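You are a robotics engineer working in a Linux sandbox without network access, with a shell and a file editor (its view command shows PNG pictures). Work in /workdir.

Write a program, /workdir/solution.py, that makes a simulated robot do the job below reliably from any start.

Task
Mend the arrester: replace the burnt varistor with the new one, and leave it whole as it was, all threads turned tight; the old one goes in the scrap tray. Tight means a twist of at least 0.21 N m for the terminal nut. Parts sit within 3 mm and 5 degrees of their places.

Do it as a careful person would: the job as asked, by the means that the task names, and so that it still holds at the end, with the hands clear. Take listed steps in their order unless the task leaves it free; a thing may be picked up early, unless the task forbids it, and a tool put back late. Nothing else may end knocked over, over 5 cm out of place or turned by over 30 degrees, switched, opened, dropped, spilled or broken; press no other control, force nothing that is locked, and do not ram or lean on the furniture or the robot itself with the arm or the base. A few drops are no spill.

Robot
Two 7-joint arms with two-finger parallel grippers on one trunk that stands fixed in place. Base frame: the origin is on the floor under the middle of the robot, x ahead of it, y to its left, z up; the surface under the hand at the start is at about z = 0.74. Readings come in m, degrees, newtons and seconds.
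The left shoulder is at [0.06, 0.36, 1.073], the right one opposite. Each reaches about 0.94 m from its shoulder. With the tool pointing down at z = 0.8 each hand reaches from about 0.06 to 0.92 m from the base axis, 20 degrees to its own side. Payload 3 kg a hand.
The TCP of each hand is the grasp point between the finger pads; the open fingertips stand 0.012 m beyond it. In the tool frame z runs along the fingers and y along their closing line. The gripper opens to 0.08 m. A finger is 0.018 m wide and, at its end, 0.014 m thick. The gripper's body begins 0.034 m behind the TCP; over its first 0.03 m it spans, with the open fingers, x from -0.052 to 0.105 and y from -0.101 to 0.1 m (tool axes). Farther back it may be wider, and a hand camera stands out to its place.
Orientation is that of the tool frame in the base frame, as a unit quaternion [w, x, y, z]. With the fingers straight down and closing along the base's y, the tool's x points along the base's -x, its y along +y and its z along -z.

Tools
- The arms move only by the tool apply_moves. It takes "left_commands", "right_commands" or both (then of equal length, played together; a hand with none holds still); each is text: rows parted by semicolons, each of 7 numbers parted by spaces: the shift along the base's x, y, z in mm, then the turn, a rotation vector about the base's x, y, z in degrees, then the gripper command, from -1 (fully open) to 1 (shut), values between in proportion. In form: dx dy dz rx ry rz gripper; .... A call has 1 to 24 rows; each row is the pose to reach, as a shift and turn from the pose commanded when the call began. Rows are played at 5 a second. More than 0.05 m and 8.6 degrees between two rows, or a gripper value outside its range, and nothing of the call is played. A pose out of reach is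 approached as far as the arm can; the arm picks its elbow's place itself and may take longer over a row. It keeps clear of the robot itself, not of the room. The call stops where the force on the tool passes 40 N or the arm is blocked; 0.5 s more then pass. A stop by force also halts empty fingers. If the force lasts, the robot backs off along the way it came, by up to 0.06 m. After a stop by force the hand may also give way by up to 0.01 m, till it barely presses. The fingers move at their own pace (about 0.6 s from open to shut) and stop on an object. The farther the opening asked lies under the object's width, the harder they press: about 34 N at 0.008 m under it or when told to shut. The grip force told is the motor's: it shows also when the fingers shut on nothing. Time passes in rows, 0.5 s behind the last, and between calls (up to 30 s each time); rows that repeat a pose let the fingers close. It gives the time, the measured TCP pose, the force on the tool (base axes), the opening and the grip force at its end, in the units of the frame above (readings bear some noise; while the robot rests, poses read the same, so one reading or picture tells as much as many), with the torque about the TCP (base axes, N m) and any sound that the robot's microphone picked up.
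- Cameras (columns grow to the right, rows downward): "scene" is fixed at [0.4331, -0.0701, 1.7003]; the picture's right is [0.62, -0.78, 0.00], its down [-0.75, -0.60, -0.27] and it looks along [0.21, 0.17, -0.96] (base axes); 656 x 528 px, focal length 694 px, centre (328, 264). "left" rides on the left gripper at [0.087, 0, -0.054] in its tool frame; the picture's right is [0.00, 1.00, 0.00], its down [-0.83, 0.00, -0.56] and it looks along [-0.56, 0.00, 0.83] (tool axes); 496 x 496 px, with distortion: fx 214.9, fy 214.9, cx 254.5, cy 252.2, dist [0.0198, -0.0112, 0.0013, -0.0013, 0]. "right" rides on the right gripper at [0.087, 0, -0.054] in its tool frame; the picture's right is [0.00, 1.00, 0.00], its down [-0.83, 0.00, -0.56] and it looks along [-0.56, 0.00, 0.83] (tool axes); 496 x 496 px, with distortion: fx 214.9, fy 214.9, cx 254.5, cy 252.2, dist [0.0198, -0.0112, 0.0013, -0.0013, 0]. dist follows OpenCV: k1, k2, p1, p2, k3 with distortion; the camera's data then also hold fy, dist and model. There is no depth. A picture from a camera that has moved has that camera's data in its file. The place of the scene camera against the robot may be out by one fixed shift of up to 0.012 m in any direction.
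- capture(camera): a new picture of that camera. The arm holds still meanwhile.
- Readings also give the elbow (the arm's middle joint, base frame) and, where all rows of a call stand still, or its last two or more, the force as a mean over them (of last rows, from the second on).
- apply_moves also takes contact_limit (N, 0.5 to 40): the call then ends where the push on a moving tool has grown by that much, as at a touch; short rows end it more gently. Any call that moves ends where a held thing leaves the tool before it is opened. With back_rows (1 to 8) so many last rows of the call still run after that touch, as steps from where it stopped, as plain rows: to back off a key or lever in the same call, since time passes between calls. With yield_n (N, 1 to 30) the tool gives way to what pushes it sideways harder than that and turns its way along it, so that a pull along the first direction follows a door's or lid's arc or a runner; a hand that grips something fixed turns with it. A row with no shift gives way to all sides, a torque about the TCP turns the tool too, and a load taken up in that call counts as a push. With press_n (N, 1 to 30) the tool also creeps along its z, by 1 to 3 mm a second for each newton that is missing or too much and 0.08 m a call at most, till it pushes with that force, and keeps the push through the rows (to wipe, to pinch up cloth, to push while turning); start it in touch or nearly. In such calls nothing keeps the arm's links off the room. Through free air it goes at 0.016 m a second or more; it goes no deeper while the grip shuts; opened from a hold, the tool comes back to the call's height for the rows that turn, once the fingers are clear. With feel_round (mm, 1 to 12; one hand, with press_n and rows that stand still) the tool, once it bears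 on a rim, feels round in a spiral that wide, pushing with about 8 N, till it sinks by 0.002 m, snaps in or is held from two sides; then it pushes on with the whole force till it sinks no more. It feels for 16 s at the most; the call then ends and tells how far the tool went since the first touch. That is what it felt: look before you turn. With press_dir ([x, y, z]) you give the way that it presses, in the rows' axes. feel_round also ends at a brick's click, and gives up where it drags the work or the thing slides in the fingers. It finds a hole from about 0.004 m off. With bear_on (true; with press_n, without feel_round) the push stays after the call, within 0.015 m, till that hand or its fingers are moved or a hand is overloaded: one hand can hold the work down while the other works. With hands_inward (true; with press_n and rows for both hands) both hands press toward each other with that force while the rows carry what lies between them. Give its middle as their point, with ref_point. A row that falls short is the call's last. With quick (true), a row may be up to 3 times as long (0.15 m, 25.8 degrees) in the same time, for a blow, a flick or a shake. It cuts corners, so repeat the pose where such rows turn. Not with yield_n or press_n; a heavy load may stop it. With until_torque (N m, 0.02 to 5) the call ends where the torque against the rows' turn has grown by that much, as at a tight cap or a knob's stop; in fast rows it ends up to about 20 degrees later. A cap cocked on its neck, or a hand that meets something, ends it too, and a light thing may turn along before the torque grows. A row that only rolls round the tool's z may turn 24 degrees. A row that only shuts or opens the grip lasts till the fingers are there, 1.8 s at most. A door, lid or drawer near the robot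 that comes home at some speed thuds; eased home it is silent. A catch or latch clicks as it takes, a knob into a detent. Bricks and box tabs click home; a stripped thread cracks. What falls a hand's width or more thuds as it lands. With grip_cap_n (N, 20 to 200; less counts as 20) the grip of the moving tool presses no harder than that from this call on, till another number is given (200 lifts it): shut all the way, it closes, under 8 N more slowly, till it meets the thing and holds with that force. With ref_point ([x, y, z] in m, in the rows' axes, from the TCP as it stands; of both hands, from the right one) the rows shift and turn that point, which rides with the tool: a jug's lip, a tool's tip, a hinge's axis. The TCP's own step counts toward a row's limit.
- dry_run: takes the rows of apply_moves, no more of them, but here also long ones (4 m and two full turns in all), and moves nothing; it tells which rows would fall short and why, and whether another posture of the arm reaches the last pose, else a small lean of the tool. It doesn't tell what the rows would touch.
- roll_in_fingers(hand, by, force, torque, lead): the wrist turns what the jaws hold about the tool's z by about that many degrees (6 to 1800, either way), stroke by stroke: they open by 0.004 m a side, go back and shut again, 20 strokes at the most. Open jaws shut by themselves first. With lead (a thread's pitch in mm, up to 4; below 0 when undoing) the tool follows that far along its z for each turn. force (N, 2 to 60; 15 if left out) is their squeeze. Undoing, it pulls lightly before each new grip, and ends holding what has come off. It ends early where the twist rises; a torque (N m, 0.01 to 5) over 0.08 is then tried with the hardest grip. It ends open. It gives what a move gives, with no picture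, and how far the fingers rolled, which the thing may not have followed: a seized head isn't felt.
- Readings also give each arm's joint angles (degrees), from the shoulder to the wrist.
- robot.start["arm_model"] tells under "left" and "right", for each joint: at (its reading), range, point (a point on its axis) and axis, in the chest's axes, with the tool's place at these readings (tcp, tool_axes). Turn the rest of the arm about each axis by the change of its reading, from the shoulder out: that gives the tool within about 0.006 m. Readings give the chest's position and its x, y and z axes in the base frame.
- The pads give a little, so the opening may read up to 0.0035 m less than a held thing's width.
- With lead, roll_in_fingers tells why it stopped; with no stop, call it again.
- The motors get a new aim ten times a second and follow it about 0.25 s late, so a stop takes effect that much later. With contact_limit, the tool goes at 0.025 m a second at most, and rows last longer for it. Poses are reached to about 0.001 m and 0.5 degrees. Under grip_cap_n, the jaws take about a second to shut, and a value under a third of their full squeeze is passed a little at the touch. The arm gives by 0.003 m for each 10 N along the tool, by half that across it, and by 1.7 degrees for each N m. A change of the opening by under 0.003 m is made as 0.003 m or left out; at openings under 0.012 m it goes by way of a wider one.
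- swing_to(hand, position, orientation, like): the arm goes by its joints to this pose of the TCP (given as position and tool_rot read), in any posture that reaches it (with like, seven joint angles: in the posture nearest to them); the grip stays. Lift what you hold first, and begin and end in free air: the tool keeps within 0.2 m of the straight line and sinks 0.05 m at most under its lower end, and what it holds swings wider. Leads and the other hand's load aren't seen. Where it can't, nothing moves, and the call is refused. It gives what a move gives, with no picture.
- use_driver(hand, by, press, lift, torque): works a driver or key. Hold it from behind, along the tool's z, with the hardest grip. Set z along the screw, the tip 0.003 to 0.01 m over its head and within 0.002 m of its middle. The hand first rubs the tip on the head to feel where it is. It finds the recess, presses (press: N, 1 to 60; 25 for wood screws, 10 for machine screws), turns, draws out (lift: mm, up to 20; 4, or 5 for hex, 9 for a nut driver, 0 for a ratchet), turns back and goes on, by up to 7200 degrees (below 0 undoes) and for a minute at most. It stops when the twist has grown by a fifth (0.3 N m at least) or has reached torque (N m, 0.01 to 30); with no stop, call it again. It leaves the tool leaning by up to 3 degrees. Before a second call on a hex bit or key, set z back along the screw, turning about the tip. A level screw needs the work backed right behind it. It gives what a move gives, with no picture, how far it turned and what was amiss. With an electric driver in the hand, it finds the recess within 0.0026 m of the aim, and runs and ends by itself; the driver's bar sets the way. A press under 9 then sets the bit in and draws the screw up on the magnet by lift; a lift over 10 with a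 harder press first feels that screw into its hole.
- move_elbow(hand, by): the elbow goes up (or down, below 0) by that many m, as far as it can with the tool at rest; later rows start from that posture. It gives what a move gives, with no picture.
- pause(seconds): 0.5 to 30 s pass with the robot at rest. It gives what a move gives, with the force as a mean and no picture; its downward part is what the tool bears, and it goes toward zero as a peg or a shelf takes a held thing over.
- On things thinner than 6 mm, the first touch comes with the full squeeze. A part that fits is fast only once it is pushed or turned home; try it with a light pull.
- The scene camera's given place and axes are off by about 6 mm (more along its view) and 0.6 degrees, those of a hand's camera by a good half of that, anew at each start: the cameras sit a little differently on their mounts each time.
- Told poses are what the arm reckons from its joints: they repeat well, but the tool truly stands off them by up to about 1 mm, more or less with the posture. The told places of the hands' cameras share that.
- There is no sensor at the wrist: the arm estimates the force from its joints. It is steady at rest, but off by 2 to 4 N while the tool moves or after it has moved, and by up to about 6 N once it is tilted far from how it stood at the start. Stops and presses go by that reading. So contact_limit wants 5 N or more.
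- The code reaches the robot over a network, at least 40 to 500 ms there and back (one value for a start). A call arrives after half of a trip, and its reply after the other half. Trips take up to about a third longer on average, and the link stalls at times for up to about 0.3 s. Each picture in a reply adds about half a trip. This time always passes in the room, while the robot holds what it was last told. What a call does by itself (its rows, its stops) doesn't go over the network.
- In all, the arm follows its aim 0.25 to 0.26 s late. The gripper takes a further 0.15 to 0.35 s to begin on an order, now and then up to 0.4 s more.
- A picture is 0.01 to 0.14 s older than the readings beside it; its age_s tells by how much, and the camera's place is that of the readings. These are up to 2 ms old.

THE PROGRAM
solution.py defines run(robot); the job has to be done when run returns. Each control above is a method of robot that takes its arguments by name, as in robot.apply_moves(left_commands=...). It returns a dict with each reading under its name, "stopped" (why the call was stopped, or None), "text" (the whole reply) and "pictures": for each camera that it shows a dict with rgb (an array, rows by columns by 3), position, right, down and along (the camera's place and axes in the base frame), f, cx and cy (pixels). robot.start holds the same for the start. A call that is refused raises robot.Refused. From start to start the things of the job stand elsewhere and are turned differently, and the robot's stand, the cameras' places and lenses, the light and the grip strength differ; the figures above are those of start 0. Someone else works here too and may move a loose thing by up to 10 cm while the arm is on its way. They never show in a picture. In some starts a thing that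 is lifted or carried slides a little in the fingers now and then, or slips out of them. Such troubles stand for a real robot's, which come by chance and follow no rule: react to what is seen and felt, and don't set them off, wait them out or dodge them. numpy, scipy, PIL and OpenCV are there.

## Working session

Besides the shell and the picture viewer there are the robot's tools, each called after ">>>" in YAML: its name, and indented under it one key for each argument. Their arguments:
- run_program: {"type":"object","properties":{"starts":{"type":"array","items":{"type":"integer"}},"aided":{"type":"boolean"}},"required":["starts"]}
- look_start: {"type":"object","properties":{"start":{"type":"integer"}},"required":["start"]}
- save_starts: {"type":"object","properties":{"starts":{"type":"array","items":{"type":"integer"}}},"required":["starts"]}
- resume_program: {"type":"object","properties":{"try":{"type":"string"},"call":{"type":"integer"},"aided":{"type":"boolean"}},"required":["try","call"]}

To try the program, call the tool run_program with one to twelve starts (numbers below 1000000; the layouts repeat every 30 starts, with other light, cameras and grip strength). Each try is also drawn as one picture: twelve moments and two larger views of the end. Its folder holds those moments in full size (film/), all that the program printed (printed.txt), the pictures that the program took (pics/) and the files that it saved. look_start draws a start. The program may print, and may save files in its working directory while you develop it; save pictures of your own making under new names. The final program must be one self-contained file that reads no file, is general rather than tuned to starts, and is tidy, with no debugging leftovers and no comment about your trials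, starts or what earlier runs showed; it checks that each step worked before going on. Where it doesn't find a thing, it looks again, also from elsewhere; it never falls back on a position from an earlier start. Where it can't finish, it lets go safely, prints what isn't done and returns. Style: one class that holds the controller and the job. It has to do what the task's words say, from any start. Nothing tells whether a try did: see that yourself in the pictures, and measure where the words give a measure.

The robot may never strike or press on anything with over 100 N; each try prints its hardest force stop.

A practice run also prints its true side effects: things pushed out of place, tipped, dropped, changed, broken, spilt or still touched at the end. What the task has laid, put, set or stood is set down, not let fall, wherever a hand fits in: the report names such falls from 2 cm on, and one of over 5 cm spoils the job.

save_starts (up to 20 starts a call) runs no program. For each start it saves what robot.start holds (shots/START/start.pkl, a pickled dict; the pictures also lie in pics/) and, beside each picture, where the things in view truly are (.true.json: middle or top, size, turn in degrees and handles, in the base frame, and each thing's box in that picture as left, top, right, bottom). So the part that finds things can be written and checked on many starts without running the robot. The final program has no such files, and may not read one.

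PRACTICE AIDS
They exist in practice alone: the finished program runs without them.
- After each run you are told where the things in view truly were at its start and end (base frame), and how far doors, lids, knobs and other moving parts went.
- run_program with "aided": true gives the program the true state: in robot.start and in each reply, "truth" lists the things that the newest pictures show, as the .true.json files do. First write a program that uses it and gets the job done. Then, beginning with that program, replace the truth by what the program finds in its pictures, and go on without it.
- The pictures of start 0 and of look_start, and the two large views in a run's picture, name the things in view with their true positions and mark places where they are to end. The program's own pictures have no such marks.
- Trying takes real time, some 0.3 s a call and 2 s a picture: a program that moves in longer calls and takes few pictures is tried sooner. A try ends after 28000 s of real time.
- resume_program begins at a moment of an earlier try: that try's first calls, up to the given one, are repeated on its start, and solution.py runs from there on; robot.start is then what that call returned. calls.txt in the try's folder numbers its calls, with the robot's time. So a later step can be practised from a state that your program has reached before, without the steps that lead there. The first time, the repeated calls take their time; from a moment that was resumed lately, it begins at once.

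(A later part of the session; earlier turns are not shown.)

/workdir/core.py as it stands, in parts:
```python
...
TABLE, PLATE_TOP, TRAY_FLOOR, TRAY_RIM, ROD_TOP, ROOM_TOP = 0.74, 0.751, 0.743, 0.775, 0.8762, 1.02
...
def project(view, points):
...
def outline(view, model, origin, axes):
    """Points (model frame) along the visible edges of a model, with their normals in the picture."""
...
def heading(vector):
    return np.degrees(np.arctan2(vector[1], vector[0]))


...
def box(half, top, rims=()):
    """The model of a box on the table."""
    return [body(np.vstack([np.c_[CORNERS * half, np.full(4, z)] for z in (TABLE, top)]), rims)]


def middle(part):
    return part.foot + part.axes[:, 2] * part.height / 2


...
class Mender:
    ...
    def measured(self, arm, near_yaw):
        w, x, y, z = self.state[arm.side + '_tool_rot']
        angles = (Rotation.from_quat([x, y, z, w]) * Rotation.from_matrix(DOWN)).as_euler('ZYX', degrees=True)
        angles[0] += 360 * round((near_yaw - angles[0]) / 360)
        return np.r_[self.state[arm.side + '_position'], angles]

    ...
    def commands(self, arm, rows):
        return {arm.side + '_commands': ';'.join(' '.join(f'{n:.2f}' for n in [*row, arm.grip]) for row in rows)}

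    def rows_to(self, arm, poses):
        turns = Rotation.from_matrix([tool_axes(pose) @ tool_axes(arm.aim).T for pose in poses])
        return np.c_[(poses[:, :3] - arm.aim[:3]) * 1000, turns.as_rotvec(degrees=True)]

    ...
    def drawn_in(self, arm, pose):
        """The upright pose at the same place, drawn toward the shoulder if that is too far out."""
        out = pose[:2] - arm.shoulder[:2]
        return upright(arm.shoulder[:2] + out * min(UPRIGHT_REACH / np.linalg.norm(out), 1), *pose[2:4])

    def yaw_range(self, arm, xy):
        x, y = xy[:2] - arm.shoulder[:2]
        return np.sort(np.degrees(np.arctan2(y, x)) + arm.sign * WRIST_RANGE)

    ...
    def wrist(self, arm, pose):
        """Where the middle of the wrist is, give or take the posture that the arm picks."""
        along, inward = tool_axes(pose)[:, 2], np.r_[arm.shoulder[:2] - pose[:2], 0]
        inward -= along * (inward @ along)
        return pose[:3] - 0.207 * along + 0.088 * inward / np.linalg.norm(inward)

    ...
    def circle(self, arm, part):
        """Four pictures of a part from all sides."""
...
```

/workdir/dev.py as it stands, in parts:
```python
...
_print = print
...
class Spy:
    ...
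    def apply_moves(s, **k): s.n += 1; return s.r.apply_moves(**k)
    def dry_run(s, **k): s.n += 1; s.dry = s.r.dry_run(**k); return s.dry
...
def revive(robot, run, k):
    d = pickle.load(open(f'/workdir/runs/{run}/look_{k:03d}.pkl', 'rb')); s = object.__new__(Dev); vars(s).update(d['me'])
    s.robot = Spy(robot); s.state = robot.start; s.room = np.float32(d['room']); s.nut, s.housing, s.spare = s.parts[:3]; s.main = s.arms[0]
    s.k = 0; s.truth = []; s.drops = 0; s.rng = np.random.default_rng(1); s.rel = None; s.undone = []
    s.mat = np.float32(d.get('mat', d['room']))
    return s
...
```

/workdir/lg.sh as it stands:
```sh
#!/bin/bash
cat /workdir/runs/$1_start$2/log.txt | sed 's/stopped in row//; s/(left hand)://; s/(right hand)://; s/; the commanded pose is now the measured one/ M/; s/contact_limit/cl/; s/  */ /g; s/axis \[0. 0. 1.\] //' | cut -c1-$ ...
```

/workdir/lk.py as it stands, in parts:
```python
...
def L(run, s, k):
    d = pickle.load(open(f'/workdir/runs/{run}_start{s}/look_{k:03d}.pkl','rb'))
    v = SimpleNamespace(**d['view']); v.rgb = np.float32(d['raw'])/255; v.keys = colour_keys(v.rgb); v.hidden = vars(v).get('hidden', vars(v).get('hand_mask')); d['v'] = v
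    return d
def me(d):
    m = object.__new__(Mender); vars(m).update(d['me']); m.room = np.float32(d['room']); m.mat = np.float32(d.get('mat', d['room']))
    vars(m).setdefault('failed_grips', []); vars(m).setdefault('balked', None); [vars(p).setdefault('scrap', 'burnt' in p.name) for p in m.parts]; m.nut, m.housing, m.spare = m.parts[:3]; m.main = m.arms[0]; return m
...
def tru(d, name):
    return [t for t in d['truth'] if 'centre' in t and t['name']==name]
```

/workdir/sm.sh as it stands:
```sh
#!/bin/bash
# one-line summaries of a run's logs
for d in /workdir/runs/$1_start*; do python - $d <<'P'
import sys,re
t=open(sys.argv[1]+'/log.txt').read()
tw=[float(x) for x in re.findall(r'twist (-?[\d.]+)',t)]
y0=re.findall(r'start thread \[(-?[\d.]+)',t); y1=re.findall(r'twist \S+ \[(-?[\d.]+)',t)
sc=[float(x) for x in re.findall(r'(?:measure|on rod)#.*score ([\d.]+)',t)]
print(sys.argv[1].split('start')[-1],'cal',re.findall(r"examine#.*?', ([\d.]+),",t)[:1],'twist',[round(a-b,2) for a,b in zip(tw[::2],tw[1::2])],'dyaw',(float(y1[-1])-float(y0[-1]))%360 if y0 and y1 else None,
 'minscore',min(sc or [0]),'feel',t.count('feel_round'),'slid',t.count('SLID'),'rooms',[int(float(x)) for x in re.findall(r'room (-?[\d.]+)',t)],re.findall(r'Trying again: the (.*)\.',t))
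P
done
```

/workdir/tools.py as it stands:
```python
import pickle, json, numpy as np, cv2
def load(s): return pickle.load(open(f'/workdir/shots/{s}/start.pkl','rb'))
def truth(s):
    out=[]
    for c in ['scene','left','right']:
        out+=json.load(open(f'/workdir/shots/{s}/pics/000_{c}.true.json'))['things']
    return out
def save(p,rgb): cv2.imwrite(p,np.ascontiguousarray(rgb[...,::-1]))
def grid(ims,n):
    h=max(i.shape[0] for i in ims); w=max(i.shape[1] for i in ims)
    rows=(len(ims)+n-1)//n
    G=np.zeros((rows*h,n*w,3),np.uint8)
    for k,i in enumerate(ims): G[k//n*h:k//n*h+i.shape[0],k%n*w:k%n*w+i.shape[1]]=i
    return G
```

>>> run_program:
  starts: [104,61,7,82,6,28]
  aided: true

```text
start 104: the program ran to its end; ended at 720 s after 386 calls; force stops 0; side effects: none; picture: runs/031_start104/film.png
truly, at the start (base frame, m): varistor middle [0.401, 0.118, 0.751], turned -7.0 degrees; arrester housing middle [0.5, 0.18, 0.815], turned -90.0 degrees; terminal nut middle [0.5, 0.18, 0.876], turned -90.0 degrees; scrap tray top [0.51, -0.044, 0.743], turned -82.0 degrees; blue capacitor middle [0.59, -0.22, 0.787], turned -102.0 degrees; spark guard middle [0.52, 0.615, 0.824], turned -90.0 degrees; support insulator middle [0.59, -0.3, 0.787], turned -82.0 degrees; tail resistor middle [0.505, -0.22, 0.787], turned -75.0 degrees; scrap tray middle [0.51, -0.044, 0.757], turned -82.0 degrees; yellow capacitor middle [0.59, -0.38, 0.787], turned -95.0 degrees; leaflet middle [0.78, 0.194, 0.873], turned -75.0 degrees; connecting cup middle [0.505, -0.3, 0.757], turned -105.0 degrees
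truly, at the end (base frame, m): arrester housing middle [0.5, 0.179, 0.815], turned 41.0 degrees; terminal nut middle [0.5, 0.18, 0.876], turned 88.0 degrees; burnt varistor middle [0.51, -0.044, 0.754], turned -42.0 degrees; scrap tray top [0.51, -0.044, 0.743], turned -82.0 degrees; spark guard middle [0.52, 0.615, 0.824], turned -90.0 degrees; connecting cup middle [0.42, -0.38, 0.757], turned -90.0 degrees; connecting cup middle [0.505, -0.38, 0.757], turned -80.0 degrees; dome nut middle [0.38, 0.58, 0.752], turned -90.0 degrees; yellow capacitor middle [0.59, -0.38, 0.787], turned -95.0 degrees; connecting cup middle [0.42, -0.3, 0.757], turned -70.0 degrees; connecting cup middle [0.505, -0.3, 0.757], turned -105.0 degrees; support insulator middle [0.59, -0.3, 0.787], turned -82.0 degrees; tail resistor middle [0.505, -0.22, 0.787], turned -75.0 degrees; connecting cup middle [0.42, -0.22, 0.757], turned -98.0 degrees; blue capacitor middle [0.59, -0.22, 0.787], turned -102.0 degrees
The arrester is mended.

start 61: the program ran to its end; ended at 847 s after 465 calls; force stops 0; side effects: none; picture: runs/031_start61/film.png
truly, at the start (base frame, m): varistor middle [0.77, 0.05, 0.751], turned -35.0 degrees; arrester housing middle [0.7, -0.02, 0.815], turned -90.0 degrees; terminal nut middle [0.7, -0.02, 0.876], turned -90.0 degrees; scrap tray top [0.708, -0.22, 0.743], turned -129.0 degrees; spark guard middle [0.72, 0.415, 0.824], turned -90.0 degrees; dome nut middle [0.58, 0.38, 0.752], turned -90.0 degrees; connecting cup middle [0.62, -0.42, 0.757], turned -98.0 degrees; dome nut middle [0.58, 0.455, 0.752], turned -90.0 degrees; scrap tray middle [0.708, -0.22, 0.757], turned -129.0 degrees
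truly, at the end (base frame, m): arrester housing middle [0.7, -0.021, 0.815], turned -12.0 degrees; terminal nut middle [0.7, -0.02, 0.876], turned 113.0 degrees; burnt varistor middle [0.72, -0.236, 0.754], turned 112.0 degrees; scrap tray top [0.717, -0.226, 0.743], turned -127.0 degrees; dome nut middle [0.58, 0.455, 0.752], turned -90.0 degrees; dome nut middle [0.58, 0.38, 0.752], turned -90.0 degrees; connecting cup middle [0.62, -0.42, 0.757], turned -98.0 degrees; connecting cup middle [0.62, -0.5, 0.757], turned -70.0 degrees; spark guard middle [0.72, 0.415, 0.824], turned -90.0 degrees; connecting cup middle [0.62, -0.58, 0.757], turned -90.0 degrees
The arrester is mended.

start 7: the program ran to its end; ended at 577 s after 312 calls; force stops 0; side effects: none; picture: runs/031_start7/film.png
truly, at the start (base frame, m): varistor middle [0.551, 0.124, 0.751], turned -71.0 degrees; arrester housing middle [0.5, -0.02, 0.815], turned -90.0 degrees; terminal nut middle [0.5, -0.02, 0.876], turned -90.0 degrees; scrap tray top [0.423, -0.168, 0.743], turned -104.0 degrees; tail resistor middle [0.505, -0.42, 0.787], turned -75.0 degrees; blue capacitor middle [0.59, -0.42, 0.787], turned -102.0 degrees; spark guard middle [0.52, 0.415, 0.824], turned -90.0 degrees; leaflet middle [0.745, -0.131, 0.873], turned -81.0 degrees; support insulator middle [0.59, -0.5, 0.787], turned -82.0 degrees; scrap tray middle [0.423, -0.168, 0.757], turned -104.0 degrees; connecting cup middle [0.42, -0.42, 0.757], turned -98.0 degrees; connecting cup middle [0.505, -0.5, 0.757], turned -105.0 degrees; dome nut middle [0.38, 0.38, 0.752], turned -90.0 degrees; connecting cup middle [0.42, -0.5, 0.757], turned -70.0 degrees
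truly, at the end (base frame, m): arrester housing middle [0.5, -0.021, 0.815], turned -109.0 degrees; terminal nut middle [0.5, -0.02, 0.876], turned 82.0 degrees; burnt varistor middle [0.423, -0.169, 0.754], turned -40.0 degrees; scrap tray top [0.423, -0.168, 0.743], turned -104.0 degrees; spark guard middle [0.52, 0.415, 0.824], turned -90.0 degrees; tail resistor middle [0.505, -0.42, 0.787], turned -75.0 degrees; connecting cup middle [0.42, -0.42, 0.757], turned -98.0 degrees; connecting cup middle [0.42, -0.5, 0.757], turned -70.0 degrees; dome nut middle [0.38, 0.38, 0.752], turned -90.0 degrees; connecting cup middle [0.505, -0.5, 0.757], turned -105.0 degrees; blue capacitor middle [0.59, -0.42, 0.787], turned -102.0 degrees; support insulator middle [0.59, -0.5, 0.787], turned -82.0 degrees; connecting cup middle [0.42, -0.58, 0.757], turned -90.0 degrees; connecting cup middle [0.505, -0.58, 0.757], turned -80.0 degrees; yellow capacitor middle [0.59, -0.58, 0.787], turned -95.0 degrees
The arrester is mended.

start 82: the program ran to its end; ended at 758 s after 404 calls; force stops 0; side effects: none; picture: runs/031_start82/film.png
truly, at the start (base frame, m): varistor middle [0.597, 0.183, 0.751], turned -111.0 degrees; arrester housing middle [0.7, 0.18, 0.815], turned -90.0 degrees; terminal nut middle [0.7, 0.18, 0.876], turned -90.0 degrees; scrap tray top [0.667, -0.007, 0.743], turned -87.0 degrees; scrap tray middle [0.667, -0.007, 0.757], turned -87.0 degrees; connecting cup middle [0.62, -0.22, 0.757], turned -98.0 degrees
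truly, at the end (base frame, m): arrester housing middle [0.7, 0.179, 0.815], turned 21.0 degrees; terminal nut middle [0.7, 0.18, 0.876], turned 94.0 degrees; burnt varistor middle [0.668, -0.01, 0.754], turned -77.0 degrees; scrap tray top [0.667, -0.007, 0.743], turned -87.0 degrees; dome nut middle [0.58, 0.58, 0.752], turned -90.0 degrees; connecting cup middle [0.62, -0.38, 0.757], turned -90.0 degrees
The arrester is mended.

start 6: the program ran to its end; ended at 647 s after 398 calls; force stops 0; side effects: none; picture: runs/031_start6/film.png
truly, at the start (base frame, m): varistor middle [0.471, 0.041, 0.751], turned -76.0 degrees; arrester housing middle [0.55, 0.03, 0.815], turned -90.0 degrees; terminal nut middle [0.55, 0.03, 0.876], turned -90.0 degrees; scrap tray top [0.593, -0.141, 0.743], turned -99.0 degrees; blue capacitor middle [0.64, -0.37, 0.787], turned -102.0 degrees; tail resistor middle [0.555, -0.37, 0.787], turned -75.0 degrees; spark guard middle [0.57, 0.465, 0.824], turned -90.0 degrees; support insulator middle [0.64, -0.45, 0.787], turned -82.0 degrees; scrap tray middle [0.593, -0.141, 0.757], turned -99.0 degrees; leaflet middle [0.782, -0.039, 0.873], turned -86.0 degrees; connecting cup middle [0.47, -0.37, 0.757], turned -98.0 degrees; connecting cup middle [0.555, -0.45, 0.757], turned -105.0 degrees; yellow capacitor middle [0.64, -0.53, 0.787], turned -95.0 degrees; connecting cup middle [0.47, -0.45, 0.757], turned -70.0 degrees; dome nut middle [0.43, 0.43, 0.752], turned -90.0 degrees; connecting cup middle [0.555, -0.53, 0.757], turned -80.0 degrees
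truly, at the end (base frame, m): arrester housing middle [0.55, 0.03, 0.815], turned -176.0 degrees; terminal nut middle [0.55, 0.03, 0.876], turned 107.0 degrees; burnt varistor middle [0.594, -0.141, 0.754], turned -139.0 degrees; scrap tray top [0.593, -0.141, 0.743], turned -99.0 degrees; spark guard middle [0.57, 0.465, 0.824], turned -90.0 degrees; dome nut middle [0.43, 0.43, 0.752], turned -90.0 degrees; dome nut middle [0.43, 0.505, 0.752], turned -90.0 degrees; connecting cup middle [0.47, -0.45, 0.757], turned -70.0 degrees; tail resistor middle [0.555, -0.37, 0.787], turned -75.0 degrees; connecting cup middle [0.47, -0.37, 0.757], turned -98.0 degrees; connecting cup middle [0.47, -0.53, 0.757], turned -90.0 degrees; connecting cup middle [0.555, -0.45, 0.757], turned -105.0 degrees; connecting cup middle [0.555, -0.53, 0.757], turned -80.0 degrees; support insulator middle [0.64, -0.45, 0.787], turned -82.0 degrees; blue capacitor middle [0.64, -0.37, 0.787], turned -102.0 degrees; yellow capacitor middle [0.64, -0.53, 0.787], turned -95.0 degrees
The arrester is mended.

start 28: the program ran to its end; ended at 544 s after 328 calls; force stops 0; side effects: arr housing on the floor; picture: runs/031_start28/film.png
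truly, at the start (base frame, m): varistor middle [0.677, 0.198, 0.751], turned 4.0 degrees; arrester housing middle [0.6, 0.13, 0.815], turned -90.0 degrees; terminal nut middle [0.6, 0.13, 0.876], turned -90.0 degrees; scrap tray top [0.513, -0.075, 0.743], turned -81.0 degrees; tail resistor middle [0.605, -0.27, 0.787], turned -75.0 degrees; scrap tray middle [0.513, -0.075, 0.757], turned -81.0 degrees; blue capacitor middle [0.69, -0.27, 0.787], turned -102.0 degrees; connecting cup middle [0.52, -0.27, 0.757], turned -98.0 degrees; spark guard middle [0.62, 0.565, 0.824], turned -90.0 degrees; dome nut middle [0.48, 0.53, 0.752], turned -90.0 degrees; support insulator middle [0.69, -0.35, 0.787], turned -82.0 degrees; connecting cup middle [0.52, -0.35, 0.757], turned -70.0 degrees; connecting cup middle [0.605, -0.35, 0.757], turned -105.0 degrees
truly, at the end (base frame, m): varistor middle [0.6, 0.129, 0.783], turned -89.0 degrees; varistor middle [0.6, 0.129, 0.805], turned -89.0 degrees; varistor middle [0.6, 0.13, 0.827], turned 4.0 degrees; varistor middle [0.6, 0.129, 0.849], turned 141.0 degrees; arrester housing middle [0.447, -0.048, 0.033], turned 49.0 degrees; terminal nut middle [0.56, 0.26, 0.749], turned -150.0 degrees; burnt varistor middle [0.512, -0.075, 0.754], turned -4.0 degrees; scrap tray top [0.513, -0.075, 0.743], turned -81.0 degrees; spark guard middle [0.62, 0.565, 0.824], turned -90.0 degrees; dome nut middle [0.48, 0.53, 0.752], turned -90.0 degrees; connecting cup middle [0.52, -0.43, 0.757], turned -90.0 degrees; connecting cup middle [0.52, -0.35, 0.757], turned -70.0 degrees; dome nut middle [0.48, 0.605, 0.752], turned -90.0 degrees; connecting cup middle [0.605, -0.43, 0.757], turned -80.0 degrees; connecting cup middle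 [0.52, -0.27, 0.757], turned -98.0 degrees; connecting cup middle [0.605, -0.35, 0.757], turned -105.0 degrees
Giving up: the housing is nowhere to be seen. Not done: close the arrester, tighten the nut.
```

```bash
cd /workdir && ./sm.sh 031 | cut -c1-420; grep -H 'fit tray\|DROP\| w 66\|grasp.*housing' runs/031*/log.txt | sed 's/runs.//; s/.log.txt//' | cut -c1-150; ./lg.sh 031 28 | grep -v 'play {.cl' | grep -A12 DROP | cut -c1-170;  ./lg.sh 031 61 | grep -B8 -A8 'fit tray' | cut -c1-170
```

```text
104 cal ['0.72'] twist [0.29] dyaw 107.0 minscore 0.55 feel 0 slid 0 rooms [44, 47, 14, 21, 35, 24, 13, 46, 26, 8, 8, 30, 26, 36, 38] ['housing slipped out of the fingers', 'burnt varistor slipped out of the fingers']
28 cal ['0.7'] twist [] dyaw None minscore 0.63 feel 0 slid 0 rooms [37, 54, 22, 8, 15, 8, 8, 18, 32, 54] ['burnt varistor slipped out of the fingers', 'housing slipped out of the fingers', 'housing was not where it seemed to be', 'housing was not where it seemed to be', 'housing was not where it seemed to be', 'housing was not where it seemed to be', 'housing was not where it seemed to be']
6 cal ['0.86'] twist [0.42] dyaw 109.0 minscore 0.72 feel 0 slid 0 rooms [37, 47, 18, 50, 56, 79, 110, 55, 15, 8, 8, 4, 57, 39, 15, 85, 39] ['housing slipped out of the fingers', 'new varistor slipped out of the fingers']
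61 cal ['0.85'] twist [0.42] dyaw 111.0 minscore 0.68 feel 0 slid 0 rooms [37, 63, 27, 30, 31, 7, 7, 14, 32, 65, 33, 48, 45, 66, 66, 65, 64, 57, 58, 53, 54, 38] ['housing slipped out of the fingers']
7 cal ['0.85'] twist [0.3] dyaw 102.0 minscore 0.73 feel 0 slid 0 rooms [26, 65, 12, 68, 29, 8, 8, 28, 30, 23, 37] ['housing slipped out of the fingers']
82 cal ['0.77'] twist [0.39] dyaw 109.0 minscore 0.64 feel 0 slid 0 rooms [39, 64, 64, 38, 43, 43, 43, 25, 20, 48, 27, 8, 8, 27, 27, 58, 37] ['housing slipped out of the fingers']
031_start104:[80 161s] grasp left housing [500.2 179.  858.  -87.3  -0.   -0. ] gap 0.047 N 31.6
031_start104:[85 172s] DROP housing [406.  27. 850. -87.  48.   0.]
031_start104:[108 204s] grip left [406.  36. 777. -87.   0.   0.] w 66 then 0 room 14.0
031_start104:[113 223s] grasp left housing [405.9  35.4 777.2 -87.4   0.   -0. ] gap 0.0651 N 32.0
031_start104:[138 276s] grasp left housing [ 558.5  397.9  772.9 -177.7    0.     0. ] gap 0.0466 N 32.0
031_start104:[169 332s] grasp left housing [ 517.2  402.5  772.5 -127.9   54.9    0. ] gap 0.0462 N 31.9
031_start104:[242 452s] fit tray#31 True 0.88 red 1.0 [-1. -1.] [510. -45. 812.  53.  -0.  -0.] [ 400. -450. 1120.   -0.    0.    0.]
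031_start104:[290 536s] grasp left housing [540.1 440.  834.   62.8   0.1  -0. ] gap 0.047 N 32.3
031_start28:[80 148s] grasp left housing [600.2 129.3 858.  -68.2   0.   -0. ] gap 0.0469 N 36.1
031_start28:[141 241s] fit tray#21 True 0.82 red 1.0 [0. 1.] [ 513.  -75.  801. -139.    0.   -0.] [ 400. -450. 1120.   -0.   -0.    0.]
031_start28:[190 319s] grasp left housing [ 470.5   89.8  834.  -119.    -0.    -0. ] gap 0.0469 N 36.2
031_start28:[195 325s] DROP housing [ 501.   99.  855. -119.   45.    0.]
031_start6:[80 142s] grasp left housing [549.9  29.6 858.  -69.   -0.    0. ] gap 0.0469 N 37.7
031_start6:[85 152s] DROP housing [472. -91. 845. -69.  47.   0.]
031_start6:[108 181s] grip left [470. -84. 777. -68.   0.   0.] w 66 then 0 room 18.0
031_start6:[113 196s] grasp left housing [469.7 -84.3 777.2 -68.1  -0.    0. ] gap 0.0655 N 38.4
031_start6:[137 240s] grasp left housing [ 360.7 -130.2  773.   -38.    -0.    -0. ] gap 0.046 N 38.3
031_start6:[163 281s] grasp left housing [ 352.2  230.5  773.3 -158.4   55.    -0.1] gap 0.0468 N 37.9
031_start6:[215 362s] fit tray#30 True 0.73 red 1.0 [1. 0.] [ 595. -140.  812.  -39.    0.   -0.] [ 400. -450. 1120.   -0.   -0.    0.]
031_start6:[300 480s] grasp left housing [392.4 252.2 834.   22.2  -0.    0. ] gap 0.0469 N 37.8
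031_start61:[80 156s] grasp left housing [700.3 -19.9 858.  -65.7   0.   -0. ] gap 0.0469 N 40.0
031_start61:[142 268s] fit tray#19 True 0.67 red 0.82 [  7. -14.] [ 400.  450. 1120.   -0.    0.   -0.] [ 714. -223.  801.   27.   -0.    0.]
031_start61:[195 364s] grasp left housing [569.5 -39.  834.   10.    0.   -0.1] gap 0.0465 N 40.2
031_start61:[199 370s] DROP housing [614. -32. 900.  10.  45.   0.]
031_start61:[223 403s] grip left [600. -36. 777.   2.   0.   0.] w 66 then 0 room 33.0
031_start61:[229 423s] grasp left housing [600.1 -35.8 776.9   2.2   0.   -0. ] gap 0.0647 N 39.9
031_start61:[255 471s] grasp left housing [ 490.3  202.8  772.1 -197.5    0.1   -0. ] gap 0.0459 N 39.3
031_start61:[279 516s] grasp left housing [ 492.2  -60.6  772.5 -207.7    0.1   -0.1] gap 0.0459 N 39.8
031_start61:[310 569s] grasp left housing [497.3  26.1 772.  -37.6  -0.1   0. ] gap 0.0459 N 39.5
031_start61:[335 611s] grasp left housing [ 531.2  223.6  772.6 -158.    54.9    0. ] gap 0.0462 N 40.0
031_start61:[368 665s] grasp left housing [ 567.9  238.   834.  -148.2    0.    -0. ] gap 0.0469 N 40.5
031_start7:[80 155s] grasp left housing [499.8 -20.1 858.  -86.    0.   -0. ] gap 0.0468 N 33.6
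031_start7:[85 165s] DROP housing [391.  -4. 850. -86. -48.   0.]
031_start7:[115 219s] grasp left housing [387.7  37.2 773.1 -85.  -35.1  -0. ] gap 0.0469 N 32.7
031_start7:[165 308s] fit tray#22 True 0.99 red 1.0 [-1. -0.] [ 427. -169.  812.   34.   -0.   -0.] [ 400. -450. 1120.    0.    0.    0.]
031_start7:[213 394s] grasp left housing [688.3 258.3 834.  -45.4   0.    0.1] gap 0.0469 N 32.7
031_start82:[80 161s] grasp left housing [700.4 180.1 858.  -80.9   0.    0. ] gap 0.0463 N 37.1
031_start82:[85 172s] DROP housing [563. 415. 845. -81.  43.   0.]
031_start82:[108 204s] grip left [563. 418. 777.  98.   0.   0.] w 66 then 0 room 64.0
031_start82:[113 229s] grasp left housing [563.3 418.2 777.1  98.3  -0.1   0.1] gap 0.0648 N 37.0
031_start82:[138 277s] grasp left housing [ 489.7  -47.1  772.8 -201.     0.     0. ] gap 0.0461 N 37.3
031_start82:[162 327s] grasp left housing [ 488.9   22.5  773.2 -200.9    0.     0. ] gap 0.0466 N 36.7
031_start82:[200 389s] grasp left housing [ 675.8  414.8  773.6 -132.3   55.1   -0.1] gap 0.047 N 37.0
031_start82:[256 478s] fit tray#34 True 0.69 red 1.0 [ 2. -3.] [ 668.   -8.  813. -131.    0.   -0.] [ 400. -450. 1120.   -0.   -0.    0.]
031_start82:[307 572s] grasp left housing [640.  449.4 834.   79.2   0.   -0. ] gap 0.0464 N 36.8
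[195 325s] DROP housing [ 501. 99. 855. -119. 45. 0.]
[197 327s] SOUND ['heard: thud, thud']
Trying again: the housing slipped out of the fingers.
[207 341s] sighting#33 housing [0.57 0.13] 0.55 err [121.9 181.7 717. ] tilt 90 yaw 49
[221 356s] examine#37 left housing [568.9 133.7 802.5] [('88/-164', 0.2, -220), ('7/-171', 0.19, -228)] err [121.9 181.7 769.5] tilt 90 yaw 49
Trying again: the housing was not where it seemed to be.
[228 374s] sighting#40 housing [0.57 0.14] 0.37 err [121.6 182.5 717. ] tilt 90 yaw 49
[242 388s] examine#44 left housing [568.6 134.5 802.5] [('95/-175', 0.2, -222), ('86/116', 0.19, -223)] err [121.6 182.5 769.5] tilt 90 yaw 49
Trying again: the housing was not where it seemed to be.
[249 405s] sighting#47 housing [0.57 0.13] 0.25 err [122.1 180.6 717. ] tilt 90 yaw 49
[255 414s] sighting#50 housing [0.89 0.44] 0.63 err [437.7 490.7 717. ] tilt 90 yaw 49
[269 432s] examine#54 left housing [884.7 442.7 791.5] [('4/-27', 0.06, -352), ('97/-91', 0.08, -363)] err [437.7 490.7 758.5] tilt 90 yaw 49
Trying again: the housing was not where it seemed to be.
[115 222s] measure#12 burnt varistor True [580. 110. 751.] 0/162 score 0.73 err [-0. 1. 0.] tilt 0 yaw -10
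[115 222s] == carry burnt varistor table -> tray
[129 246s] examine#16 right burnt varistor [580.6 109.1 751. ] [('0/162', 0.81, 207)] err [0.6 0.1 0. ] tilt 0 yaw -10
[129 246s] grip right [581. 109. 756. -43. 0. 0.] w 30 then 0 room 31.0
[132 250s] measure#17 burnt varistor True [580.2 109.4 751. ] 0/162 score 0.81 err [0.2 0.4 0. ] tilt 0 yaw -10
[135 255s] measure#18 burnt varistor True [580.4 109.2 751. ] 0/162 score 0.68 err [0.4 0.2 0. ] tilt 0 yaw -10
[136 258s] grasp right burnt varistor [580.3 109.4 756. -42.9 0.1 -0. ] gap 0.0294 N 39.6
[137 259s] rest at [ 714. -223. 759. 27. 0. 0.] room 7.0
[142 268s] fit tray#19 True 0.67 red 0.82 [ 7. -14.] [ 400. 450. 1120. -0. 0. -0.] [ 714. -223. 801. 27. -0. 0.]
[142 268s] rest at [ 715. -234. 759. 77. 0. 0.] room 7.0
[146 276s] play {'cl': 7} [ 715.8 -233.7 758.7 77.4 0.1 -0.1] F [0.2, -0.6, -1.4] gap 0.0294 11 touch; line
[150 280s] sighting#20 burnt varistor [ 0.72 -0.23] 0.9 err [ 2.5 7.3 -4. ] tilt 0 yaw 112
[150 280s] == carry new varistor table -> arrester
[150 280s] grip left [ 769. 49. 756. -150. 0. 0.] w 30 then 0 room 14.0
[156 294s] measure#21 new varistor True [770. 50.1 751. ] 0/0 score 0.89 err [0. 0.1 0. ] tilt 0 yaw -35
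[159 299s] measure#22 new varistor True [769.8 50.1 751. ] 0/0 score 0.79 err [-0.2 0.1 0. ] tilt 0 yaw -35
[160 302s] grasp left new varistor [ 770. 50. 756. -150. 0.1 -0. ] gap 0.03 N 39.9
```

```bash
cd /workdir && cat > t14.py <<'E'
from lk import *
d=L('031',61,19); m=me(d); v=d['v']; T=tru(d,'scrap tray')[0]
im=(v.rgb*255).astype(np.uint8).copy(); im[v.hidden>0]=im[v.hidden>0]//2
pts,_=outline(v,box(m.tray.half,TRAY_RIM),np.r_[T['centre'][:2],0],m.tray.axes)
for q in project(v,pts@m.tray.axes.T+np.r_[T['centre'][:2],0]): cv2.circle(im,tuple(q.round().astype(int).tolist()),0,(0,255,0),-1)
save('v/a.png',np.hstack([im,np.dstack([v.keys['red']*255]*3).astype(np.uint8)]))
E
python t14.py; ./lg.sh 031 61 | grep -v 'play {.cl' | grep -A36 DROP | cut -c1-150
```

```text
[199 370s] DROP housing [614. -32. 900. 10. 45. 0.]
Trying again: the housing slipped out of the fingers.
[212 390s] tray#31 False False [0.717, -0.226, 0.757]
[212 390s] sighting#31 housing [ 0.59 -0.04] 0.89 err [-16. -0.8 -24. ] tilt 89 yaw -86
[223 403s] examine#35 left housing [606.1 -35.5 772.1] [('88/2', 0.6, 162), ('90/-160', 0.3, -164)] err [ 1.1 0.5 -1.9] tilt 89 yaw -86
[223 403s] == carry housing astray -> arrester
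[223 403s] grip left [600. -36. 777. 2. 0. 0.] w 66 then 0 room 33.0
[229 423s] grasp left housing [600.1 -35.8 776.9 2.2 0. -0. ] gap 0.0647 N 39.9
[231 424s] rest at [ 536. 188. 779. -198. 0. 0.] room 48.0
[250 456s] examine#39 left housing [530.8 190. 772. ] [('90/163', 0.66, 284), ('92/-16', 0.28, -237)] err [-0.2 0. 0. ] tilt 90 yaw 73
[250 456s] == carry housing astray -> arrester
[251 456s] grip left [ 490. 203. 772. -197. 0. 0.] w 47 then 0 room 45.0
[255 471s] grasp left housing [ 490.3 202.8 772.1 -197.5 0.1 -0. ] gap 0.0459 N 39.3
[257 472s] rest at [ 492. -60. 773. -208. 0. 0.] room 66.0
[274 502s] examine#43 left housing [529.8 -80.4 771.9] [('89/152', 0.57, 158), ('96/-6', 0.27, -224)] err [-0.2 0.6 -0.1] tilt 90 yaw 63
[274 502s] == carry housing astray -> arrester
[275 502s] grip left [ 492. -61. 773. -208. 0. 0.] w 47 then 0 room 66.0
[279 516s] grasp left housing [ 492.2 -60.6 772.5 -207.7 0.1 -0.1] gap 0.0459 N 39.8
[285 517s] rest at [ 496. 26. 774. -218. 0. 0.] room 65.0
[304 549s] examine#47 left housing [531. 0.3 772.1] [('90/142', 0.58, 179), ('92/-37', 0.27, -259)] err [-0. 0.3 0.1] tilt 90 yaw 53
[304 549s] == carry housing astray -> arrester
[305 549s] grip left [497. 26. 772. -38. 0. 0.] w 47 then 0 room 64.0
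[310 569s] grasp left housing [497.3 26.1 772. -37.6 -0.1 0. ] gap 0.0459 N 39.5
[312 570s] rest at [531. 224. 773. 22. 0. 0.] room 57.0
[328 593s] examine#51 left housing [570.4 239.5 771.3] [('88/-158', 0.58, 172), ('92/20', 0.27, -248)] err [-0.6 -0.5 -0.7] tilt 90 yaw 113
[328 593s] == carry housing astray -> arrester
[330 593s] grip left [ 531. 224. 773. -158. 55. 0.] w 47 then -33 room 58.0
[335 611s] grasp left housing [ 531.2 223.6 772.6 -158. 54.9 0. ] gap 0.0462 N 40.0
[338 613s] rest at [570. 240. 834. 22. -33. 0.] room 53.0
[361 650s] examine#55 left housing [567.7 238.1 791.6] [('0/103', 0.79, 399), ('178/103', 0.28, -222)] err [-0.3 0.1 0.6] tilt 0 yaw -12
[361 650s] == carry housing table -> arrester
[361 650s] grip left [ 568. 238. 834. -148. 0. 0.] w 47 then 0 room 54.0
[365 658s] measure#56 housing True [567.8 238.1 791.5] 0/0 score 0.92 err [-0.2 0.1 0.5] tilt 0 yaw -12
[367 662s] measure#57 housing True [567.7 238.1 791.5] 0/0 score 0.87 err [-0.3 0.1 0.5] tilt 0 yaw -12
[368 665s] grasp left housing [ 567.9 238. 834. -148.2 0. -0. ] gap 0.0469 N 40.5
[378 688s] on rod#58 housing -0.2 score 0.84 err [0.2 1.1 0.5] tilt 0 yaw -12
[378 688s] == carry nut table -> arrester
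```

View /workdir/v/a.png

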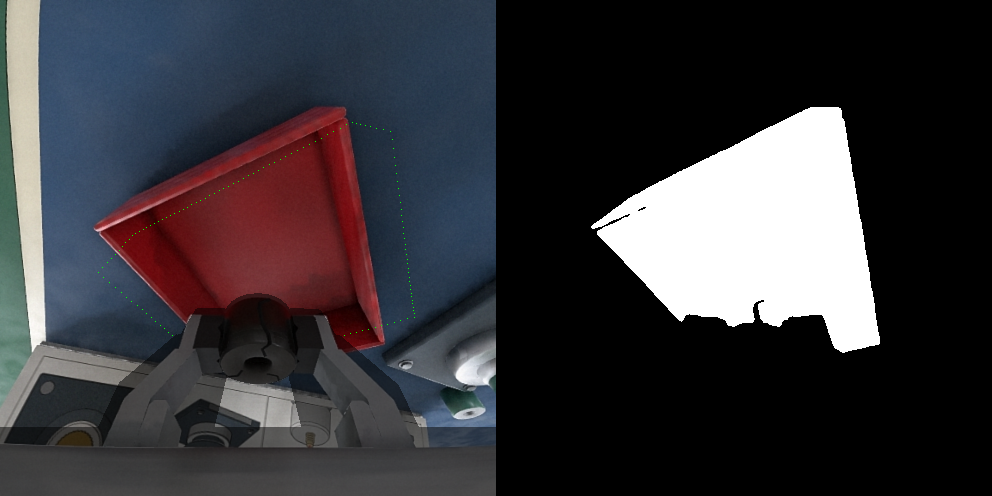

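```bash
cd /workdir && ls runs/031_start61 | grep -v look_ ; grep -n -i 'dry' runs/031_start61/calls.txt | cut -c1-260 | head; sed -n 248,253p runs/031_start61/calls.txt | cut -c1-300
```

```text
calls.txt
film
film.png
log.txt
pics
printed.txt
solution.py
231:231 425.2 s dry_run
251:251 461.7 s dry_run
257:257 472.8 s dry_run
275:275 506.4 s dry_run
281:281 517.6 s dry_run
282:282 517.9 s dry_run
283:283 518.2 s dry_run
284:284 518.5 s dry_run
285:285 518.8 s dry_run
305:305 554.0 s dry_run
248 455.1 s apply_moves
249 456.4 s apply_moves
250 456.7 s capture
251 461.7 s dry_run
252 463.1 s apply_moves
253 464.2 s apply_moves
```

```bash
cd /workdir && cat core.py dev.py > solution.py && cat >> solution.py <<'E'

def run(robot):
    s = revive(robot, '031_start61', 39); arm = s.arms[0]; part = s.housing
    s.state = robot.apply_moves(left_commands='0 0 0 0 0 0 -1'); arm.aim = s.measured(arm, arm.aim[3])
    _print(arm.aim, s.state['left_joint angles'], s.yaw_range(arm, middle(part)))
    _print(robot.start.get('arm_model', {}).get('left') if 'arm_model' in robot.start else '')
    def probe(pose):
        tilted = pose + [0, 0, 0.06, 0, 0, 0]; over = s.drawn_in(arm, tilted)
        path = np.vstack([np.linspace(arm.aim, over, 14)[1:-1], np.linspace(over, tilted, 8), pose])
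        return robot.dry_run(**s.commands(arm, s.rows_to(arm, path)))['text']
    _print(probe(np.array([.490, .203, .7726, -197, 55, 0]))[-600:])
    for xy in ([.49, .2], [.49, -.06], [.65, .25], [.36, -.1], [.4, .35]):
        az = heading(np.array(xy) - arm.shoulder[:2])
        for tilt in (55, -35):
            _print(xy, tilt, ' '.join(f"{r}{'-' if 'fall short' in probe(np.array([*xy, .7726, az + r, tilt, 0])) else '+'}{'w' if s.wrist(arm, np.array([*xy, .7726, az + r, tilt, 0]))[2] < TABLE + .1 else ''}" for r in range(-185, 96, 20)))
E
```

```text
(no output)
```

>>> resume_program:
  try: "031_start61"
  call: 250
  aided: true

```text
start 61: the program ran to its end; ended at 500 s after 152 calls; force stops 0; side effects: none; picture: runs/032_start61/film.png
truly, at the start (base frame, m): varistor middle [0.77, 0.05, 0.751], turned -35.0 degrees; arrester housing middle [0.7, -0.02, 0.815], turned -90.0 degrees; terminal nut middle [0.7, -0.02, 0.876], turned -90.0 degrees; scrap tray top [0.708, -0.22, 0.743], turned -129.0 degrees; spark guard middle [0.72, 0.415, 0.824], turned -90.0 degrees; dome nut middle [0.58, 0.38, 0.752], turned -90.0 degrees; connecting cup middle [0.62, -0.42, 0.757], turned -98.0 degrees; dome nut middle [0.58, 0.455, 0.752], turned -90.0 degrees; scrap tray middle [0.708, -0.22, 0.757], turned -129.0 degrees
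truly, at the end (base frame, m): varistor middle [0.7, -0.02, 0.783], turned -90.0 degrees; varistor middle [0.7, -0.02, 0.805], turned -90.0 degrees; varistor middle [0.7, -0.02, 0.827], turned -33.0 degrees; varistor middle [0.7, -0.02, 0.849], turned 140.0 degrees; arrester housing middle [0.531, 0.19, 0.772], turned 73.0 degrees; terminal nut middle [0.66, 0.11, 0.749], turned -140.0 degrees; burnt varistor middle [0.72, -0.236, 0.754], turned 112.0 degrees; scrap tray top [0.717, -0.226, 0.743], turned -127.0 degrees; dome nut middle [0.58, 0.38, 0.752], turned -90.0 degrees; dome nut middle [0.58, 0.455, 0.752], turned -90.0 degrees; spark guard middle [0.72, 0.415, 0.824], turned -90.0 degrees; connecting cup middle [0.62, -0.42, 0.757], turned -98.0 degrees; connecting cup middle [0.62, -0.5, 0.757], turned -70.0 degrees; connecting cup middle [0.62, -0.58, 0.757], turned -90.0 degrees
[   0.53    0.19    0.83 -204.82    0.02    0.11] [-19.5, 21.6, 36.4, 136.2, -26.8, 28.8, -166.0] [-204.89   75.11]
{'at': [13.17, -2.1, 5.11, 115.44, 0.19, 66.65, 18.21], 'range': [[-164.0, 164.0], [-99.0, 99.0], [-164.0, 164.0], [6.0, 174.0], [-164.0, 164.0], [-33.0, 179.0], [-209.0, 119.0]], 'point': [[0.06, 0.36, 0.0], [0.06, 0.36, 0.0], [0.0487, 0.3626, 0.3158], [0.127, 0.3368, 0.3188], [0.4929, 0.2162, 0.2424], [0.4929, 0.2162, 0.2424], [0.5765, 0.1887, 0.1354]], 'axis': [[0.0, 0.0, -1.0], [0.2278, 0.9737, 0.0], [0.0358, -0.0084, -0.9993], [0.3136, 0.9495, 0.0033], [-0.8722, 0.2867, 0.3962], [0.3124, 0.95, 0.0003], [-0.0001, -0.0003, 1.0]], 'slides': [False, False, False, False, False, False, False], 'tcp': [0.5765, 0.1887, 0.0354], 'tool_axes': [[-1.0, -0.0001, -0.0001], [-0.0001, 1.0, 0.0003], [0.0001, 0.0003, -1.0]]}
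left hand would fall short: row 21 (row 21: joint 5 at its end (1 is at the shoulder); short by 0.059 m and 1.0 degrees; no clear posture reaches the last pose from here; it does with the tool turned by [8.0, -3.0, 12.0] degrees about the base axes)
[0.49, 0.2] 55 -185-w -165+w -145+ -125+ -105+ -85+ -65+ -45+ -25+ -5+ 15- 35- 55- 75- 95-
[0.49, 0.2] -35 -185+ -165+ -145+ -125+ -105+ -85+ -65+ -45+ -25+ -5+ 15- 35- 55- 75- 95-
[0.49, -0.06] 55 -185+w -165+w -145+ -125+ -105+ -85+ -65+ -45+ -25+ -5- 15+ 35- 55- 75- 95-
[0.49, -0.06] -35 -185+ -165+ -145+ -125+ -105+ -85+ -65+ -45+ -25+ -5+ 15+ 35- 55- 75- 95-
[0.65, 0.25] 55 -185+w -165+w -145+ -125+ -105+ -85+ -65+ -45+ -25+ -5- 15- 35- 55- 75- 95-
[0.65, 0.25] -35 -185+ -165+ -145+ -125+ -105+ -85+ -65+ -45+ -25+ -5- 15- 35- 55- 75- 95-
[0.36, -0.1] 55 -185-w -165+w -145+ -125+ -105+ -85+ -65+ -45+ -25+ -5+ 15+ 35- 55- 75- 95-
[0.36, -0.1] -35 -185+ -165+ -145+ -125+ -105+ -85+ -65+ -45+ -25+ -5+ 15+ 35- 55- 75- 95-
[0.4, 0.35] 55 -185-w -165-w -145+ -125+ -105+ -85+ -65+ -45+ -25+ -5- 15- 35- 55- 75- 95-
[0.4, 0.35] -35 -185+ -165+ -145+ -125+ -105+ -85+ -65+ -45+ -25+ -5- 15- 35- 55- 75- 95-
```

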